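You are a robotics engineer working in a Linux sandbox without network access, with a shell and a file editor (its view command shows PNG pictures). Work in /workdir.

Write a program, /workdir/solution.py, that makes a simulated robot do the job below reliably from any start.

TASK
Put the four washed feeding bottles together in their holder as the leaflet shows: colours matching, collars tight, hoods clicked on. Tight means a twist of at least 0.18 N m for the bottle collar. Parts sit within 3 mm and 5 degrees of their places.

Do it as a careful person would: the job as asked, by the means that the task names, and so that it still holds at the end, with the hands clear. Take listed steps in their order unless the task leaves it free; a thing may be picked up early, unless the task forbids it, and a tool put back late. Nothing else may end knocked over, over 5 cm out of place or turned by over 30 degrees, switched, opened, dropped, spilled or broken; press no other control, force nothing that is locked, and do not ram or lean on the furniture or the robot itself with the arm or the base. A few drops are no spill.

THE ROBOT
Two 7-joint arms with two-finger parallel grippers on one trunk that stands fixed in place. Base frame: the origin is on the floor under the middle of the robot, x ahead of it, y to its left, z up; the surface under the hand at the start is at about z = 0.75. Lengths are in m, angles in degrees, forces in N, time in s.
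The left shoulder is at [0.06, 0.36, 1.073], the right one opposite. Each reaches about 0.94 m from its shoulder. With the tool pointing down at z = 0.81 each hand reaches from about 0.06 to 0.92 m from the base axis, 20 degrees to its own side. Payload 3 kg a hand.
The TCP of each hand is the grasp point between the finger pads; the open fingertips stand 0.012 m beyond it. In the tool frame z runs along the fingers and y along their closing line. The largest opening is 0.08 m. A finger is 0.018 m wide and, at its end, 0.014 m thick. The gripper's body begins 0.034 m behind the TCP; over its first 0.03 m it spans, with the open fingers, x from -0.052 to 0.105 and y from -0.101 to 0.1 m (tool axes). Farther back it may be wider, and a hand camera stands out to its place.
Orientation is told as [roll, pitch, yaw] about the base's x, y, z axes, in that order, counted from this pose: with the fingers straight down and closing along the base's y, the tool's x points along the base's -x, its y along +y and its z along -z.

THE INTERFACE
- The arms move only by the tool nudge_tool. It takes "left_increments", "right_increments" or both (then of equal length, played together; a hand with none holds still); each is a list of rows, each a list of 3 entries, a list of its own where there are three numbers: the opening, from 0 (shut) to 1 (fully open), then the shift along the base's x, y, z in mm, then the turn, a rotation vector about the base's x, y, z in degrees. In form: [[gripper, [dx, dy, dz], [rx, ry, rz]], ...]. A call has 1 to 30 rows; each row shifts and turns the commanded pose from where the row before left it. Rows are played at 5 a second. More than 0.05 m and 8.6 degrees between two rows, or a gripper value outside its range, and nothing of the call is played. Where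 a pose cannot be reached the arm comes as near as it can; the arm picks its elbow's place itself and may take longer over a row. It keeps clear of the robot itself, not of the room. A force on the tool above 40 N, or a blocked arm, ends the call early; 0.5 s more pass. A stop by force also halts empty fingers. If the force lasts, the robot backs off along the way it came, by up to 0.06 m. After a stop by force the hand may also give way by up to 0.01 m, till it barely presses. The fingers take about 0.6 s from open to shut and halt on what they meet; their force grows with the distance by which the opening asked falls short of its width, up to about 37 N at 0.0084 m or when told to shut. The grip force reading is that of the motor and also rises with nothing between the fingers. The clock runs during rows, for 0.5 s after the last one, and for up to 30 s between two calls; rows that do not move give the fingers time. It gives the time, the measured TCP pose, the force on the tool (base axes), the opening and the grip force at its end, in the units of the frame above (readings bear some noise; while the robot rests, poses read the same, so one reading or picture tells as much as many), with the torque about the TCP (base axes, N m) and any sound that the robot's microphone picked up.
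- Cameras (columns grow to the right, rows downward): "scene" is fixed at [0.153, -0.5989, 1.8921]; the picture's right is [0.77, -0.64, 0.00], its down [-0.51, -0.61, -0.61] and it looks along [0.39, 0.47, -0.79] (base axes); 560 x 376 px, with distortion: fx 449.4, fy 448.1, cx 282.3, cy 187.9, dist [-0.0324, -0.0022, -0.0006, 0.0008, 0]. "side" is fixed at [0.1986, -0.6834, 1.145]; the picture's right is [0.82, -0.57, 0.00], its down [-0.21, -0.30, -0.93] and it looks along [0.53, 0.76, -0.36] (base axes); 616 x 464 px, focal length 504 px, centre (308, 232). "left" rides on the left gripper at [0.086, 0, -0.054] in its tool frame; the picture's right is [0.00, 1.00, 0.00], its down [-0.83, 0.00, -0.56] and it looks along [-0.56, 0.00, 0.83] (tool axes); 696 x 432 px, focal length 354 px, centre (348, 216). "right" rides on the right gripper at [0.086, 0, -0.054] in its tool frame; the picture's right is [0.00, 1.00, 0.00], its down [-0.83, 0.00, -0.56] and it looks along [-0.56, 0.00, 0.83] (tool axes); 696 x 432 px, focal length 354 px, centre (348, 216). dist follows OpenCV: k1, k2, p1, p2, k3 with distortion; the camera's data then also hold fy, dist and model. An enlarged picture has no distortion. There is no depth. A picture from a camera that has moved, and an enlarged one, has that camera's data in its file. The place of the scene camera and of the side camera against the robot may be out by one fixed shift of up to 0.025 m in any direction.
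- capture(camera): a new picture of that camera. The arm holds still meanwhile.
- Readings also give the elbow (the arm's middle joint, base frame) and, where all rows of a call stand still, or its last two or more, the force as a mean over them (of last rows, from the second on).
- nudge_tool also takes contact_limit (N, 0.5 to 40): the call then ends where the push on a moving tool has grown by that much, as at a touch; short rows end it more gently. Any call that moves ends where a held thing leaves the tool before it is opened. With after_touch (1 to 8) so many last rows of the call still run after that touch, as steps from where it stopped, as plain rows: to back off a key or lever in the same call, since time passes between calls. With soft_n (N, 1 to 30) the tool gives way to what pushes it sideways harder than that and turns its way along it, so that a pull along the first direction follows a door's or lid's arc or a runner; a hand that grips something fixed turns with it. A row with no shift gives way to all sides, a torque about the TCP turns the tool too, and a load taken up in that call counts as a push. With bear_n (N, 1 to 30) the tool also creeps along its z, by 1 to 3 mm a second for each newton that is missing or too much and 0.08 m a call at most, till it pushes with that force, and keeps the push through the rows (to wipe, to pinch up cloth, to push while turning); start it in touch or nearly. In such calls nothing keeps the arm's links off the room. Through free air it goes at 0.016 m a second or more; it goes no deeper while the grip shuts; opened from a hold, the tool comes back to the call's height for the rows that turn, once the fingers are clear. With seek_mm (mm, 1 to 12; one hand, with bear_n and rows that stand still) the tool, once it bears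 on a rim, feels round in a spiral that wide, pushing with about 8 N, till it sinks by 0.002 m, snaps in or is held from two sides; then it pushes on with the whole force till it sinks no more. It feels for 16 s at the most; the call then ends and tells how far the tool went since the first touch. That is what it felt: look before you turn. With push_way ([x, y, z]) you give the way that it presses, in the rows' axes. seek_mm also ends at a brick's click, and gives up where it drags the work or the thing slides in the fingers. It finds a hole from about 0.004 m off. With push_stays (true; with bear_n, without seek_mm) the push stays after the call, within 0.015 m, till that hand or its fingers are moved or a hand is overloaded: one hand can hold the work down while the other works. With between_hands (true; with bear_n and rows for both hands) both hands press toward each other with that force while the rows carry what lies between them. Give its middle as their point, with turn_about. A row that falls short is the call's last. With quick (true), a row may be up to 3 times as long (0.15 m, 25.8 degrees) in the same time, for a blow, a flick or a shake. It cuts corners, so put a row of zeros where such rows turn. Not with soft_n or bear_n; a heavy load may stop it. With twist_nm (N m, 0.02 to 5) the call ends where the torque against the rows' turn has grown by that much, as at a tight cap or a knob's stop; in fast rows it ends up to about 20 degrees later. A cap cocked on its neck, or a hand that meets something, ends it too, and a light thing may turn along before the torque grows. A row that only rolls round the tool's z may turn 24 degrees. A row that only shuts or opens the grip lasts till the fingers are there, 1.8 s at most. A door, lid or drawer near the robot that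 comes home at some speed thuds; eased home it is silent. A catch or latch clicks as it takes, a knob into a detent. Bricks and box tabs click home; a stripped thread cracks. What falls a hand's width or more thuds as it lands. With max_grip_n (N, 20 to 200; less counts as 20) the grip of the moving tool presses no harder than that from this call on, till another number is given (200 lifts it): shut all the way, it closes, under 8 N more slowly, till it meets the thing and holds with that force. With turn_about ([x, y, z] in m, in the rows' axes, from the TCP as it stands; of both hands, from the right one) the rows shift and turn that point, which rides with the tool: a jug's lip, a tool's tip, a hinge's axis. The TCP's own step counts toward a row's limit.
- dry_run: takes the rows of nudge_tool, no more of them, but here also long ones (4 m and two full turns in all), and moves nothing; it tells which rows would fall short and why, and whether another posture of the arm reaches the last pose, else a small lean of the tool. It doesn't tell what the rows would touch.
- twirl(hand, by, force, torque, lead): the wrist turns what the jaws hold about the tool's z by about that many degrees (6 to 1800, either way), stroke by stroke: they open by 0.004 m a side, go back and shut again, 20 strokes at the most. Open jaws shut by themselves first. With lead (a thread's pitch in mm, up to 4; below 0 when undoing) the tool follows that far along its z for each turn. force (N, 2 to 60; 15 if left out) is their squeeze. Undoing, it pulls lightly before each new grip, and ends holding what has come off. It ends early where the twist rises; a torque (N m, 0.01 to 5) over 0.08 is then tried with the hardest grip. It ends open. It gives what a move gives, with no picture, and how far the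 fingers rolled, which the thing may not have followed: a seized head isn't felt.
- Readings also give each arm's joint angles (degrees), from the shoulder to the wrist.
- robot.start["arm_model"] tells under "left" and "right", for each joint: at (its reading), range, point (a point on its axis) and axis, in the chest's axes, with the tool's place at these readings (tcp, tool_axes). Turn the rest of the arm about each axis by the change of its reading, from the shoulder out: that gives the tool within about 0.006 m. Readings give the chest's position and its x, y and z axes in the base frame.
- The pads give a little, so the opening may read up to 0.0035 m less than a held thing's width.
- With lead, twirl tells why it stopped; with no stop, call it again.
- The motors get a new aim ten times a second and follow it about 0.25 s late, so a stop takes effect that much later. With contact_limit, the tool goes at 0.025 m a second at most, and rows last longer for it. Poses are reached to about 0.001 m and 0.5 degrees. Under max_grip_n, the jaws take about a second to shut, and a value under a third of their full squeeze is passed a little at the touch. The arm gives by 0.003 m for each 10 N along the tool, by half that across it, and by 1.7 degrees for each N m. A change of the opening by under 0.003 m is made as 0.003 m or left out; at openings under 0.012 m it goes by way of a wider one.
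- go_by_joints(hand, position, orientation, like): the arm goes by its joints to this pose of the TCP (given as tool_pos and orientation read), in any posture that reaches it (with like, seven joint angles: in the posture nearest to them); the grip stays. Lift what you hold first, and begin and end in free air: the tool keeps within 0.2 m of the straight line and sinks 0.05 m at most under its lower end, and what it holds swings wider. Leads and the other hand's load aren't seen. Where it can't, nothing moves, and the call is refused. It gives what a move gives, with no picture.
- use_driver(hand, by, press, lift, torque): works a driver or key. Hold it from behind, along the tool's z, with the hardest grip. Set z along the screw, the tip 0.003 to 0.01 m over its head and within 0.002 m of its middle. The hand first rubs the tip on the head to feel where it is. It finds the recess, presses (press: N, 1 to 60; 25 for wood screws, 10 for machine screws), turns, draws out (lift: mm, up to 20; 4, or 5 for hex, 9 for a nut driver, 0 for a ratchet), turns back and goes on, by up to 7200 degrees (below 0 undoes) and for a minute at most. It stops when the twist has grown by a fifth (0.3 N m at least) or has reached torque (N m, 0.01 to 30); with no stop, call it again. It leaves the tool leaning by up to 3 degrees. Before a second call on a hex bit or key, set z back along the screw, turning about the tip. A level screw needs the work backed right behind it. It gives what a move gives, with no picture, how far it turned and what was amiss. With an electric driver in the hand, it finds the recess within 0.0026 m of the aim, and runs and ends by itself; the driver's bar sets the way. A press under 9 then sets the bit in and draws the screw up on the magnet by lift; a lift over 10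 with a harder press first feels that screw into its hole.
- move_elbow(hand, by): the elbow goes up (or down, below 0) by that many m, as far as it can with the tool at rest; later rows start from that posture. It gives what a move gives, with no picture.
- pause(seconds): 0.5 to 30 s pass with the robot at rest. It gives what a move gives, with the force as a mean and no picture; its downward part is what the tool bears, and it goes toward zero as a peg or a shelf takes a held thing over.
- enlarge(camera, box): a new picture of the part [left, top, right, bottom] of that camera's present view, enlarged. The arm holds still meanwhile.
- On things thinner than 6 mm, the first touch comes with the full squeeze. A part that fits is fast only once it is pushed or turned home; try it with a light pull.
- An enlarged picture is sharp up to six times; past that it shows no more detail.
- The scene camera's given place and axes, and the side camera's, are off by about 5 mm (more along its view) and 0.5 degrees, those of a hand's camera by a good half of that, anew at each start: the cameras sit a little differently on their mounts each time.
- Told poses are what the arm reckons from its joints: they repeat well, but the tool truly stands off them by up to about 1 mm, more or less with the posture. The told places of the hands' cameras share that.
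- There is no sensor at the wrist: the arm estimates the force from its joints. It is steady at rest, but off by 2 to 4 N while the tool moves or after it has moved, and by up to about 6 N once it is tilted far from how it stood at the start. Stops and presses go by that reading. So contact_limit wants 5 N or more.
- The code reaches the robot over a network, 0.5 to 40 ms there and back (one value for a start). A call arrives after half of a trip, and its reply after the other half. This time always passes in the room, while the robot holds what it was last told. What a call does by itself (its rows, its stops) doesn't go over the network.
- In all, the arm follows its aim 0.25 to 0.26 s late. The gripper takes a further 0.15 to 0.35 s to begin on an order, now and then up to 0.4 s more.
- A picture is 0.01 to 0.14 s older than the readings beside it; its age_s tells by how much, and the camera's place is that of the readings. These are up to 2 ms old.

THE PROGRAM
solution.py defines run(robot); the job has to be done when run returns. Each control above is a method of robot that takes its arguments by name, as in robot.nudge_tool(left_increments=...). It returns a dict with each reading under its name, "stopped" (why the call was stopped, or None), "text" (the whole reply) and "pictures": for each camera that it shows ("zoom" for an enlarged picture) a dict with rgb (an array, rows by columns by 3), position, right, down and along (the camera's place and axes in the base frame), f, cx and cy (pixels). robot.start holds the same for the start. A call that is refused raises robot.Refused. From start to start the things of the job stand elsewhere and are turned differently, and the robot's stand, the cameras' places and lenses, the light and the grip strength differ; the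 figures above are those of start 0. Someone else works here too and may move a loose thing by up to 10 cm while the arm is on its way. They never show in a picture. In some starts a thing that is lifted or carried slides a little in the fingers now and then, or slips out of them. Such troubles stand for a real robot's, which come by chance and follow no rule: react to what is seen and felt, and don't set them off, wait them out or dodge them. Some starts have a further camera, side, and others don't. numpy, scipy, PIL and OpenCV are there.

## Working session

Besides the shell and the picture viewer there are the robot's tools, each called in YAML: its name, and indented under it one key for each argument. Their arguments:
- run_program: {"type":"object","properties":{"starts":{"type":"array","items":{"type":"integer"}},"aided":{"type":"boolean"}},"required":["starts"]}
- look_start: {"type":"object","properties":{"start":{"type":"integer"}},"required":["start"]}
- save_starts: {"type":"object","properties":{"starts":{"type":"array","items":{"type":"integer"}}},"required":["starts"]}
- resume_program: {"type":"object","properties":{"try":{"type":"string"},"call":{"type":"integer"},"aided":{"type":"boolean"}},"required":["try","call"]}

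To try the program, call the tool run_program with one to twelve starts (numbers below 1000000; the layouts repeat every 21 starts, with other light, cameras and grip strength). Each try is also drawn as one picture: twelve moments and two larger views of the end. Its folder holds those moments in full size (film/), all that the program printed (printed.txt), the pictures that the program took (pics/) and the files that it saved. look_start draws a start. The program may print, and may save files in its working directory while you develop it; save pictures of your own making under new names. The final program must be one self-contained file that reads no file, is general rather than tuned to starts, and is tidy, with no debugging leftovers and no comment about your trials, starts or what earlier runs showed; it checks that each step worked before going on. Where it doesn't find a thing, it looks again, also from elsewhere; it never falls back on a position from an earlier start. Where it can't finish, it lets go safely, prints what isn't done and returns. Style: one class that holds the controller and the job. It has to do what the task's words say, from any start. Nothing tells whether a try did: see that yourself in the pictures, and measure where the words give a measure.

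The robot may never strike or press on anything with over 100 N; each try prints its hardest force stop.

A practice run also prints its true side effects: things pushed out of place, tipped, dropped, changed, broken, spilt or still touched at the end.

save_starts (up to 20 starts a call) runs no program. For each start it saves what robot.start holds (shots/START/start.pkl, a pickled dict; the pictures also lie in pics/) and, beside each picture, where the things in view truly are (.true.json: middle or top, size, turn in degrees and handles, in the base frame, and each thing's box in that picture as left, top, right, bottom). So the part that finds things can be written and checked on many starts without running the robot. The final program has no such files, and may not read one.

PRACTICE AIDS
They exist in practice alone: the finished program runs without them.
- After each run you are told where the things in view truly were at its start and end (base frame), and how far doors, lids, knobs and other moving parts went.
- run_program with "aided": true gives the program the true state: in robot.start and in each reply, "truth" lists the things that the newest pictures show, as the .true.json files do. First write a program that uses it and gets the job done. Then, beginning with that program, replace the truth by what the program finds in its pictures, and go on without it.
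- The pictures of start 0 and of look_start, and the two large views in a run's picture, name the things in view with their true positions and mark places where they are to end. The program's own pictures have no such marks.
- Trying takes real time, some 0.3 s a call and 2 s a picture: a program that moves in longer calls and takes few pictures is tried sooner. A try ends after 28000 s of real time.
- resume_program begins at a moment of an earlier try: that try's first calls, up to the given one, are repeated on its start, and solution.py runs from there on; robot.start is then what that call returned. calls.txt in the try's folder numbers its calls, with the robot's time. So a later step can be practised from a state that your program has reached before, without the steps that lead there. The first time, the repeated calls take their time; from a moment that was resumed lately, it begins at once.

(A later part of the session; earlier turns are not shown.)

```bash
cd /workdir; cat src/b_vision.py | sed -n 330,620p; ls runs | tail -8
```

```text
            for _ in range(count):
                if scores.max(initial=0) > .2:
                    best = scores.argmax()
                    found.append(climb(kind, colour, views, masks, middles[best], axes[best]))
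                    scores[np.linalg.norm(middles - middles[best], axis=1) < .025] = 0
    return found


def search_perched(kind, colour, views, masks, tops):
    """For each of these base points, the likeliest part of this kind and colour that rests there, straight or askew."""
    random, half, found = np.random.default_rng(0), SHAPES[kind].height / 2, []
    for top in tops:
        size = random.random((1500, 1)) * (np.arange(1500) > 0)[:, None]
        axes = unit(UP + size * random.normal(size=(1500, 3)) * [.4, .4, 0])
        middles = top + half * axes + size * random.normal([0, 0, .008], .007, (1500, 3))
        best = match(kind, colour, views, masks, middles, axes).argmax()
        found.append(climb(kind, colour, views, masks, middles[best], axes[best]))
    return found


def overlap(part, other):
    """Whether two parts would take up the same room."""
    axis = part.p + np.outer(np.linspace(.25, .75, 5), part.a * SHAPES[part.kind].height)
    return np.sum(gap_to(other, axis) < (0 if part.kind == 'tube' else .3 * SHAPES[part.kind].radius)) > 1


def edge_offsets(view, colour, pixels, normals, silhouette, spread):
    """How far along the normals the picture's nearest edges lie (pixels), and how sure each is."""
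    s = np.arange(-int(3 * spread + 3), int(3 * spread + 3) + 1.)
    line = pixels[:, None] + normals[:, None] * s[:, None]
    aside = 1.5 * normals[:, None, ::-1] * [-1, 1]
    profile = sum(sample(view.lab, line + k * aside, cv2.INTER_LINEAR) for k in (-1, 0, 1)) / 3
    slope = np.linalg.norm(profile[:, 2:] - profile[:, :-2], axis=2) / 2
    before, peak, after = slope[:, :-2], slope[:, 1:-1], slope[:, 2:]
    place = s[2:-2] + np.clip(.5 * (before - after) / np.minimum(before - 2 * peak + after, -1e-6), -1, 1)
    sure = ((peak >= before) & (peak > after)) * peak ** 2 / (peak ** 2 + 2.)
    if colour:
        strength = sample(colour_map(view, colour), line, cv2.INTER_LINEAR)[..., 0]
        sure *= np.where(silhouette[:, None] & (strength[:, 4:] > strength[:, :-4] + 2), .3, 1)
    best = np.argmax(sure * peak ** .3 * np.exp(-.5 * (place / spread) ** 2), 1)[:, None]
    return np.take_along_axis(place, best, 1)[:, 0], np.take_along_axis(sure, best, 1)[:, 0]


def best_shift(view, colour, pixels, normals, reach, inset):
    """The shift of a silhouette in the picture, within reach (pixels), at which it best meets its colour."""
    shifts = grid((0, 0), reach, max(1., inset / 2)).reshape(-1, 1, 2)
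    inner, outer = (sample(colour_map(view, colour), pixels + shifts + k * inset * normals) for k in (-1, 1))
    scores = np.mean(inner[..., 1] * np.clip((inner[..., 0] - outer[..., 0]) / 12, 0, 1), 1)
    scores *= 1 - .1 * np.sum(shifts[:, 0] ** 2, 1) / reach ** 2
    near = np.linalg.norm(shifts[:, 0] - shifts[scores.argmax(), 0], axis=1) < 2 * inset
    weights = near * np.maximum(scores - .9 * scores.max(), 0) + 1e-9
    return weights @ shifts[:, 0] / weights.sum(), scores.max()


def measure(view, colour, points, outward, tangents, silhouette, spread, reach=0.):
    """Edge equations of model points in a view: the way that each would move its edge, the offset (m) and a weight."""
    pixels = project(view, points)
    scale = view.f / ((points - view.eye) @ view.axes[2])
    normals = unit(project(view, points + tangents * 1e-4) - pixels)[:, ::-1] * [1, -1]
    normals *= np.sign(np.sum((project(view, points + outward * 1e-4) - pixels) * normals, 1))[:, None]
    ways = normals @ view.axes[:2] - np.outer(np.sum(normals * (pixels - view.centre), 1) / view.f, view.axes[2])
    if reach:
        edge = slice(None, None, 1 + silhouette.sum() // 80)
        shift, score = best_shift(view, colour, pixels[silhouette][edge], normals[silhouette][edge],
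                                  reach * scale.mean(), 1.6 * MM * scale.mean())
        return ways, normals @ shift / scale, np.full(len(points), score ** 3)
    width = max(spread * scale.mean(), .8)
    offsets, sure = edge_offsets(view, colour, pixels, normals, silhouette, width)
    return ways, offsets / scale, sure / (1 + (offsets / width) ** 2) ** 2


def pad_edges(view):
    """Edges of the black finger pads, which mark the tool frame in the picture."""
    rows = [[(point * MM + [0, view.opening / 2, 0]) * mirror, np.multiply(outward, mirror), unit(np.subtract(b, a)) * mirror]
            for a, b, outward in PAD_EDGES for point in np.linspace(a, b, 12) for mirror in ([1, 1, 1], [1, -1, 1])]
    points, outward, tangents = np.swapaxes(rows, 0, 1) @ view.tool[1].T
    return view.tool[0] + points, outward, tangents, np.zeros(len(points), bool)


def visible_edges(part, view, others):
    """The part's edges that neither the fingers nor other things hide, or None if too few show."""
    far, size = np.linalg.norm(view.eye - middle(part)), SHAPES[part.kind].radius + SHAPES[part.kind].height
    if np.any(np.abs(project(view, middle(part)) - view.centre) > view.centre + view.f * size / far):
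        return None
    edges = outline(part, view.eye, max(MM, far / 150))
    keep = sample(view.clear, project(view, edges[0])) > 0
    keep &= ~hidden(edges[0], view.eye, without(others, [part]))
    return [column[keep] for column in edges] if edges[3][keep].sum() >= 10 else None


def shift_parts(parts, shift, twist, pivot):
    for part in parts:
        part.p, part.a = pivot + shift + turn(twist) @ (part.p - pivot), turn(twist) @ part.a


def fit(groups, views, around=(), reach=0., doubt=(30, 30, 30, 40, 40, 40), frame=None, lenses=()):
    """Move each rigid group of parts till its edges meet those in the views; correct the given lenses as well.

    reach is how far off the groups may be at first. doubt tells the errors to expect in their place (mm) and
    turn (degrees), in the base axes about their middles, or else in the frame, which is a place and its axes.
    """
    count, parts = len(groups), sum(groups, [])
    pivots = [frame[0] if frame else np.mean([middle(part) for part in group], 0) for group in groups]
    firm = np.kron(np.eye(2), frame[1] if frame else np.eye(3)) / np.r_[np.multiply(doubt[:3], MM), np.radians(doubt[3:])]
    stiffness = block_diag(*[firm @ firm.T] * count, *[np.diag([.005 ** -2] * 3 + [.005 ** -2] * 3)] * len(lenses))
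    moved = np.concatenate([np.zeros(6 * count)] + [np.r_[lens.shift, lens.twist] for lens in lenses])
    for stage in [[(reach, 2.5), (.6 * reach, 2.5)]] * bool(reach) + [[(0, 1.5), (0, 1)], [(0, .7), (0, .5), (0, .35), (0, .35)]]:
        sightings = [(view, i, part, visible_edges(part, view, [*parts, *around]))
                     for view in views for i in range(count) for part in groups[i]]
        sightings += [(view, None, None, pad_edges(view)) for view in views if lenses]
        sightings = [sighting for sighting in sightings if sighting[3]]
        for coarse, spread in stage:
            H, g, support = stiffness.copy(), -stiffness @ moved, {id(part): np.zeros(2) for part in parts}
            for view, i, part, edges in sightings:
                ways, offsets, weights = measure(view, part and part.colour, *edges, spread * MM, coarse * bool(part))
                J = np.zeros((len(ways), len(moved) // 6, 6))
                if part:
                    J[:, i] = np.c_[ways, np.cross(edges[0] - pivots[i], ways)]
                    support[id(part)] += np.sum(weights * (.5 + .5 * edges[3])), np.sum(.5 + .5 * edges[3])
                for k in [k for k, lens in enumerate(lenses) if lens is view.lens]:
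                    J[:, count + k] = -np.c_[ways @ view.axes.T, np.cross(edges[0] - view.eye, ways) @ view.axes.T]
                J, weights = J.reshape(len(ways), -1), weights / np.sum((edges[0] - view.eye) ** 2 * 1e-4, 1)
                H += J.T @ (J * weights[:, None])
                g += J.T @ (weights * offsets)
            step = np.linalg.solve(H, g).reshape(-1, 2, 3)
            moved += step.ravel()
            for view, i, part, edges in sightings:
                if part:
                    edges[0] = pivots[i] + step[i, 0] + (edges[0] - pivots[i]) @ turn(step[i, 1]).T
            for i in range(count):
                shift_parts(groups[i], *step[i], pivots[i])
                pivots[i] = pivots[i] + step[i, 0]
            for lens, (shift, twist) in zip(lenses, moved.reshape(-1, 2, 3)[count:].copy()):
                lens.shift, lens.twist = shift, twist
            for view in views:
                aim(view)
    for part in parts:
        part.quality = support[id(part)][0] / (support[id(part)][1] + 5)


def refine(part, views, around, reach, doubt):
    """Fit one part, starting from several tilts as well as from its own pose."""
    half, others = SHAPES[part.kind].height / 2, without(around, [part])
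    axes = [part.a, part.a, *unit(part.a + np.vstack([across(part.a), -across(part.a)]) * min(.33, .006 / half))]
    trials = [make_part(part.kind, part.colour, middle(part) - a * half, a) for a in axes + [UP] * int(part.a[2] > .8)]
    for trial in trials:
        fit([[trial]], views, others, reach * (trial is not trials[0]), doubt)
    best = max(trials, key=lambda trial: trial.quality + .05 * (trial.a[2] > .9995) + .02 * (trial is trials[0]))
    part.p, part.a, part.quality = best.p, best.a, best.quality


def fit_held(hold, view):
    """The part between the pads as the view shows it. It may have slid or swung there, but not across the pads."""
    (p, R), trials = view.tool, []
    for reach, slide, swing in [(0, 0, 0)] + [(3, slide, swing) for slide in (0, 4, 9) for swing in (0, -.13, .13)]:
        flat = R @ turn([0, swing, 0]) * [1, 0, 1]
        part = make_part(hold.kind, hold.colour, p + flat @ (hold.p - slide * MM * UP @ R), flat @ hold.a)
        if hold.grip.ask:
            part.squash = np.eye(3) - max(1 - view.opening / hold.grip.width, 0) * np.outer(R[:, 1], R[:, 1])
        fit([[part]], [view], (), reach * MM, (3, .4, 3, 1, 6, 1), (p, R))
        trials.append((part.quality - np.linalg.norm(middle(part) - p - R @ middle(hold)) / .1, part))
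    return max(trials, key=lambda trial: trial[0])[1]


def showing(part, views, around):
    """How well the part's silhouette shows in the views at its supposed place."""
    masks = [unexplained(view, [thing for thing in around if thing is not part and
                                np.linalg.norm(view.eye - thing.p) < np.linalg.norm(view.eye - part.p)]) for view in views]
    return match(part.kind, part.colour, views, masks, middle(part)[None], part.a[None])[0]


def row_of_rings(found):
    """The feet of the four rings, from the parts found for each colour; None unless three of them agree."""
    best, most, anchors = None, 2, [(k, part.p[:2]) for k, parts in enumerate(found) for part in parts]
    for (i, first), (j, second) in permutations(anchors, 2):
        row = first + np.outer(np.arange(4) - i, unit((second - first) * (j - i))) * RING_PITCH
        count = sum(max(0, 1 - (np.linalg.norm(place - row[k]) / .02) ** 2) for k, place in anchors)
        if count > most:
            best, most = at_height(row, PLATE), count
    return best


def balance(views):
    """Colour gains that make the whitest things in these views neutral."""
    pixels = np.vstack([view.rgb[::4, ::4].reshape(-1, 3) for view in views]).astype(float)
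    pixels = pixels[pixels.max(1) < 250]
    white = np.median(pixels[pixels.min(1) >= np.percentile(pixels.min(1), 97)], 0)
    return white.mean() / white


def pad_shift(views):
    """Roughly how far the camera of these views sits from its told place, by where the black pads show."""
    view, light = views[0], np.log(np.mean([view.lab[..., 0] for view in views], 0) + 5)
    (points, outward, _, _), best = pad_edges(view), np.zeros(3)
    for step in (1.2 * MM, .3 * MM):
        shifts = best + step * np.stack(np.meshgrid(*map(np.arange, (-7, -7, -14), (8, 8, 15))), -1).reshape(-1, 1, 3)
        inner, outer = (sample(light, project(view, points + k * (step + .3 * MM) * outward - shifts @ view.axes))
                        for k in (-1, 1))
        best = shifts[np.mean(np.clip(outer - inner, 0, .8) - .1 * inner, 1).argmax(), 0]
    return view.lens.shift + best


def leaflet_corners(x, y, yaw):
    """Corners of the leaflet's face, for rows of places of its lower edge."""
    width, length, lean = LEAFLET
    foot, back, left = at_height(np.stack([x, y], -1), TABLE), heading(yaw), heading(yaw + np.pi / 2) * width / 2
    rise = length * (back * np.cos(lean) + UP * np.sin(lean))
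    return np.stack([foot + left, foot - left, foot - left + rise, foot + left + rise], -2)


def find_leaflet(views, holder):
    """The leaflet on its stand behind the holder, as a box."""
    best, span = np.r_[holder[:2] + [.23, 0], 0], np.array([.11, .16, .4])
    for _ in range(3):
        places = lattice(best - span, best + span, 15)
        corners, scores = leaflet_corners(*places.T), 0
        sides = np.roll(corners, -1, 1) - corners
        edges = (corners + np.linspace(.04, .8, 10)[:, None, None, None] * sides)[:, :, [0, 1, 3]]
        inward = unit(np.roll(sides, -1, 1))[:, [0, 1, 3]] * (3 * MM + span[0] / 14)
        for view in views:
            image = np.dstack([colour_map(view, 'white'), view.clear.astype(np.float32)])
            inner, outer = (sample(image, project(view, edges + k * inward)) for k in (1, -1))
            paper = inner[..., 1] * np.clip((inner[..., 0] - outer[..., 0]) / 12, 0, 1)
            scores += np.sum(inner[..., 2] * outer[..., 2] * (paper - .3), (0, 2))
        best, span = places[scores.argmax()], span / 3
    corners = leaflet_corners(*best)
    axes = unit([corners[1] - corners[0], corners[3] - corners[0]])
    axes = np.vstack([axes, np.cross(*axes)])
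    return make_box(corners.mean(0) - .06 * axes[2], axes, (LEAFLET[0] / 2, LEAFLET[1] / 2, .06))


def find_holes(views, masks, centre, reach):
    """Places that may be drying blocks, told by the dark hole in the grey top of each."""
    holes = []
    for view in views:
        size = 1 + 2 * int(view.f * 7 * MM / (view.eye[2] - BLOCK_TOP))
        top = cv2.morphologyEx(view.lab[..., 0], cv2.MORPH_CLOSE, np.ones((size, size), np.uint8))
        holes.append((view.lab[..., 0] < .55 * top) & (top > 15))
    xy = grid(centre, reach, MM * 1.5)
    share, seen = mosaic(views, masks, holes, at_height(xy, BLOCK_TOP))
    score, found = (cv2.blur(share, (4, 4)) - cv2.blur(share, (13, 13))) * (seen > 1.5), []
    while score.max() > .4:
        found.append(xy.reshape(-1, 2)[score.argmax()])
        score[np.linalg.norm(xy - found[-1], axis=2) < .02] = 0
    return found


def row_of_blocks(places):
    """The drying blocks as boxes: the row of four that meets most of these places, or all such rows."""
    rows, places = [], at_height(np.reshape(places, (-1, 2)), (MAT + BLOCK_TOP) / 2)
    for first, second in permutations(places, 2):
        way, steps = unit(second - first), np.linalg.norm(second - first) / BLOCK_PITCH
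        if steps > .5 and abs(steps - round(steps)) < .06:
            for lead in range(4 - round(steps)):
                row = first + np.outer(np.arange(4) - lead, way) * BLOCK_PITCH
                rows.append((np.sum(np.linalg.norm(row[:, None] - places, axis=2).min(1) < 6 * MM), row, way))
    blocks, most = [], max([row[0] for row in rows], default=0)
    for count, row, way in rows:
        for place in row:
            if count == most and all(gap_to(block, place) > 0 for block in blocks):
                blocks.append(make_box(place, np.array([way, np.cross(UP, way), UP]), (.012, .012, BLOCK_TOP - place[2])))
    return blocks


def map_floor(views, masks, centre):
    """A map of the table that tells bare wood from mats and whatever else is not."""
    wood = [(np.abs(view.hsv[..., 0] - 35) < 13) & (view.hsv[..., 1] > .17) for view in views]
    xy = grid(centre, (.4, .75), 2 * MM)
    share, seen = mosaic(views, [cv2.erode(mask, np.ones((7, 7))) for mask in masks], wood, at_height(xy, TABLE + 4 * MM))
    nearest = ndimage.distance_transform_edt(seen < .5, return_distances=False, return_indices=True)
    bare = ndimage.binary_opening(share[tuple(nearest)] > .5, iterations=2)
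    patches = ndimage.label(ndimage.binary_opening(~bare, iterations=4))[0]
    covered = ndimage.binary_dilation((patches > 0) & (np.bincount(patches.ravel())[patches] > 2500))
    return Record(xy=xy, bare=bare & (seen > .5), height=np.where(covered, MAT, TABLE))


def floor_under(floor, points):
    cells = np.clip((points[..., :2] - floor.xy[0, 0]) / (2 * MM) + .5, 0, np.array(floor.height.shape) - 1).astype(int)
    return floor.height[cells[..., 0], cells[..., 1]]


def holder_base(rings):
    """The plate under the rings, as a box."""
    row = unit((rings[0].p - rings[-1].p) * [1, 1, 0])
    centre = at_height(np.mean([ring.p[:2] for ring in rings], 0), TABLE + 5 * MM)
    return make_box(centre, np.array([np.cross(row, UP), row, UP]), (.04, .153, .005))
033_start264
033_start269
034_start273
034_start275
034_start278
034_start282
034_start285
034_start288
```

```bash
cd /workdir; sed -n 1,40p runs/034_start282/log.txt | cut -c1-260; echo ...; grep -n -i -E "setback|no way|posture|DRY" runs/034_start282/log.txt | cut -c1-300 | head -50
```

```text
[38 t51] SURVEY [ 0.7304 -0.0216  0.76  ] 4 blocks; wanted [] cpu 29 [array([0.4, 0.1, 0.4]), array([0.1, 0.6, 3.1])]
   weak: []
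[38 t51]  take left ring/blue [733.8  17.3 760. ] t0 q0.65 slant 0 w0.0586
[48 t100]    down [0.2 0.4 0.5] F [0.3, -1.0, -0.8] tilt 0
[49 t102]    seen ring/blue [733.4  16.2 760.4] t0 q0.60 moved [-0.4 -1.1  0.4]  tool [-0.1, -0.2, 30.3] w 0.058 36.6
[50 t103]    stop stopped in row 2 (left hand): the force on the tool changed by as much as was asked None [0.7333, 0.0156, 0.7778] F [0.6, -1.8, -0.7] w 0.058
[55 t108] ROOM [-0.1 -2.  -0. ] [inf, 1.8, 1.8, 1.8]
[55 t108] STEP bottle wall 195 cpu 35
[55 t108]  take left bottle/pink [655.7 291.7 757.8] t0 q0.80 slant 0 w0.05
[57 t121]    posture left [6.2, 48.3, 40.0, 54.6, -29.0, 84.9, 68.1] [-5.5, -49.9, -0.2, 149.5, -0.2, 80.4, -5.7]
[66 t133]    down [ 0.1 -0.2 -0. ] F [-0.2, 1.2, -0.9] tilt 0
[67 t135]    seen bottle/pink [655.4 291.3 758.1] t0 q0.80 moved [-0.4 -0.4  0.3]  ERR [0.3 0.3 0.1] tilt 1 tool [0.0, 0.0, 30.4] w 0.0492 36.5
[70 t137]    held d[ 0.2  0.3 -0.6] da[-0.6 -0.3 -0. ] q0.78 w0.0492 f36.9  ERR [-0.1 -0.5  0.7] tilt 1
[75 t142]    held d[0.1 0.3 0.4] da[-0.1  0.3 -0. ] q0.82 w0.0492 f37.3  ERR [-0.1 -0.1  0.5] tilt 0
[75 t142]    stack pink [739.8  93.1 760. ] d[-0.3 -0.2 -0. ] off-ring [0. 0.] q [0.54] 
[78 t148]    down [ 0.4 -0.3 -0. ] F [1.0, -1.1, -0.8] tilt 1
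[83 t153]    stack pink [739.9  93.4 760. ] d[ 0.   0.2 -0. ] off-ring [0. 0.] q [0.59] 
[83 t153]    seated bottle/pink [740.9  93.  760. ] t0 q0.71 off [ 1.  -0.3 -0. ]  ERR [ 0.7 -0.  -0. ] tilt 0
[83 t153] STEP bottle wall 255 cpu 40
[83 t153]  take left bottle/blue [570.9 282.6 757.8] t0 q0.74 slant 0 w0.05
[92 t168]    down [-0.2 -0.7 -0.1] F [-1.7, -1.3, 0.2] tilt 0
[93 t170]    seen bottle/blue [570.7 282.1 758. ] t0 q0.80 moved [-0.2 -0.4  0.1]  ERR [ 0.6  0.2 -0. ] tilt 1 tool [0.0, 0.1, 30.0] w 0.0492 36.7
[96 t172]    held d[-0.3  0.8 -0.3] da[-0.7 -0.3 -0. ] q0.81 w0.0492 f37.0  ERR [ 0.3 -0.2  0.4] tilt 1
[101 t178]    held d[ 0.7 -0.9 -0.3] da[ 0.2  0.2 -0. ] q0.79 w0.0492 f36.7  ERR [-0.1 -1.   0.4] tilt 0
[101 t178]    stack blue [733.7  15.  760. ] d[ 0.2 -0.4 -0. ] off-ring [0. 0.] q [0.61] 
[104 t184]    down [0.  0.2 0.4] F [-1.8, -1.5, 0.3] tilt 1
[109 t189]    stack blue [733.9  15.  760. ] d[ 0.2 -0.  -0. ] off-ring [0. 0.] q [0.63] 
[109 t189]    seated bottle/blue [734.1  15.1 760.1] t0 q0.71 off [0.2 0.1 0.1]  ERR [ 1.  -0.9  0.1] tilt 0
[109 t189] STEP bottle wall 307 cpu 44
[109 t189]  take left bottle/yellow [801.6 339.9 758.3] t0 q0.79 slant 0 w0.05
[118 t203]    down [ 0.1  0.6 -0.1] F [-0.4, -2.5, 0.5] tilt 0
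[119 t205]    seen bottle/yellow [801.4 339.4 758.1] t0 q0.85 moved [-0.4 -0.5 -0.1]  ERR [ 0.2 -0.7  0.1] tilt 0 tool [0.1, -0.6, 45.5] w 0.049 36.9
[122 t207]    held d[-0.2 -0.6 -0.3] da[-0.  -0.2  0. ] q0.86 w0.049 f36.7  ERR [ 0.5 -1.   0.4] tilt 0
[127 t214]    held d[ 0.  -0.1  0.1] da[ 0.1  0.1 -0. ] q0.82 w0.049 f37.1  ERR [ 0.8 -0.9  0.6] tilt 0
[127 t214]    stack yellow [727.3 -62.8 760. ] d[0.2 0.1 0. ] off-ring [0. 0.] q [0.67] 
[130 t220]    down [ 1.  -0.   0.6] F [-0.7, 0.9, -1.2] tilt 0
[135 t225]    stack yellow [727.4 -63.1 760. ] d[ 0.1 -0.3 -0. ] off-ring [0. 0.] q [0.64] 
[135 t225]    seated bottle/yellow [728.3 -62.6 760.2] t0 q0.74 off [0.9 0.4 0.2]  ERR [ 0.1 -0.7  0.2] tilt 0
[135 t225] STEP bottle wall 358 cpu 48
[135 t225]  take left bottle/green [665.6 376.3 757.7] t0 q0.70 slant -15 w0.05
...
10:[57 t121]    posture left [6.2, 48.3, 40.0, 54.6, -29.0, 84.9, 68.1] [-5.5, -49.9, -0.2, 149.5, -0.2, 80.4, -5.7]
61:[193 t322]    posture left [8.4, 44.3, 44.6, 71.0, -73.7, 84.8, -75.7] [-5.8, -49.9, -0.3, 149.4, 0.1, 80.5, -5.7]
92:Setback: the left hand has no room at the white tube
93:[308 t538]    posture right [-19.3, 47.6, 56.4, 77.0, -61.8, 53.1, -132.6] [-5.8, -50.1, 0.0, 149.6, 0.0, 80.3, -5.5]
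98:[326 t592]    posture left [-5.9, 42.7, 43.2, 69.8, -49.2, 54.5, -135.9] [-5.6, -50.1, -0.2, 149.6, -0.2, 80.4, -5.8]
101:Setback: the left hand has no room at the white tube
106:[373 t697]    posture left [-3.9, 64.4, 37.2, 45.7, -46.1, 58.3, -29.4] [12.2, 58.0, 0.3, 43.2, -7.7, 57.5, -41.2]
126:[427 t786]    posture right [-140.2, -45.7, 125.6, 79.2, 87.3, 106.8, 59.2] [-5.6, -49.8, -0.3, 149.4, 0.0, 80.4, -6.0]
132:Setback: the teat is not in the right hand
137:[479 t883]    posture left [-4.6, 58.6, 57.5, 53.6, -65.9, 63.5, -136.7] [-5.9, -50.1, 0.0, 149.6, 0.0, 80.4, -5.7]
240:[775 t1383]    posture left [5.7, 50.8, 43.4, 51.5, -32.3, 87.4, -158.9] [-5.7, -50.1, -0.1, 149.6, -0.1, 80.3, -5.9]
244:[789 t1400]    DRY right [0.7419 0.0931 0.8821] [ -0. -15.  60.] right hand would fall short: row 5, 6, 7, 8, 9, 10 (row 5: joint 1 at its end (1 is at the shoulder); short by 0.066 m and 0.0 degrees; another posture of the arm reaches the last pose)
245:[790 t1400]    DRY right [0.7419 0.0931 1.0821] [ -0. -15.  60.] right hand would fall short: row 5, 6, 7, 8 (row 5: joint 1 at its end (1 is at the shoulder); short by 0.081 m and 0.0 degrees; another posture of the arm reaches the last pose)
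247:Setback: it found no way there; nothing moved
251:[804 t1424]    posture right [127.9, -45.2, -82.4, 121.2, -48.9, 59.0, 6.4] [-5.5, -50.0, -0.3, 149.5, -0.2, 80.4, -5.5]
274:[899 t1601]    posture left [-3.1, 42.0, 39.3, 65.3, -25.2, 81.0, -159.0] [-5.8, -49.9, -0.2, 149.5, -0.1, 80.4, -6.1]
275:[900 t1604]    posture left [-5.8, -49.9, -0.2, 149.5, -0.1, 80.4, -6.1] [45.0, 28.5, 1.3, 98.5, -121.7, 51.4, -43.4]
286:[958 t1719]    posture left [43.6, 21.8, -2.1, 108.5, -125.2, 51.4, -38.4] [-5.6, -50.1, -0.1, 149.5, -0.1, 80.4, -5.8]
287:[959 t1723]    posture right [-29.7, -53.0, 17.4, 149.2, 13.8, 82.3, -20.9] [39.1, 21.5, 2.6, 109.7, -117.3, 59.0, -42.8]
294:Setback: there is no room to hold the pink bottle
295:[989 t1782]    posture right [40.9, 21.7, 0.5, 109.3, -116.9, 58.5, -42.5] [-5.8, -50.1, -0.2, 149.6, -0.1, 80.4, -5.9]
296:[1007 t1805]    posture left [-13.1, 35.6, 36.1, 79.3, -37.7, 45.2, -146.9] [-5.6, -50.1, -0.2, 149.5, -0.2, 80.6, -5.9]
301:Setback: there is no room to hold the pink bottle
```

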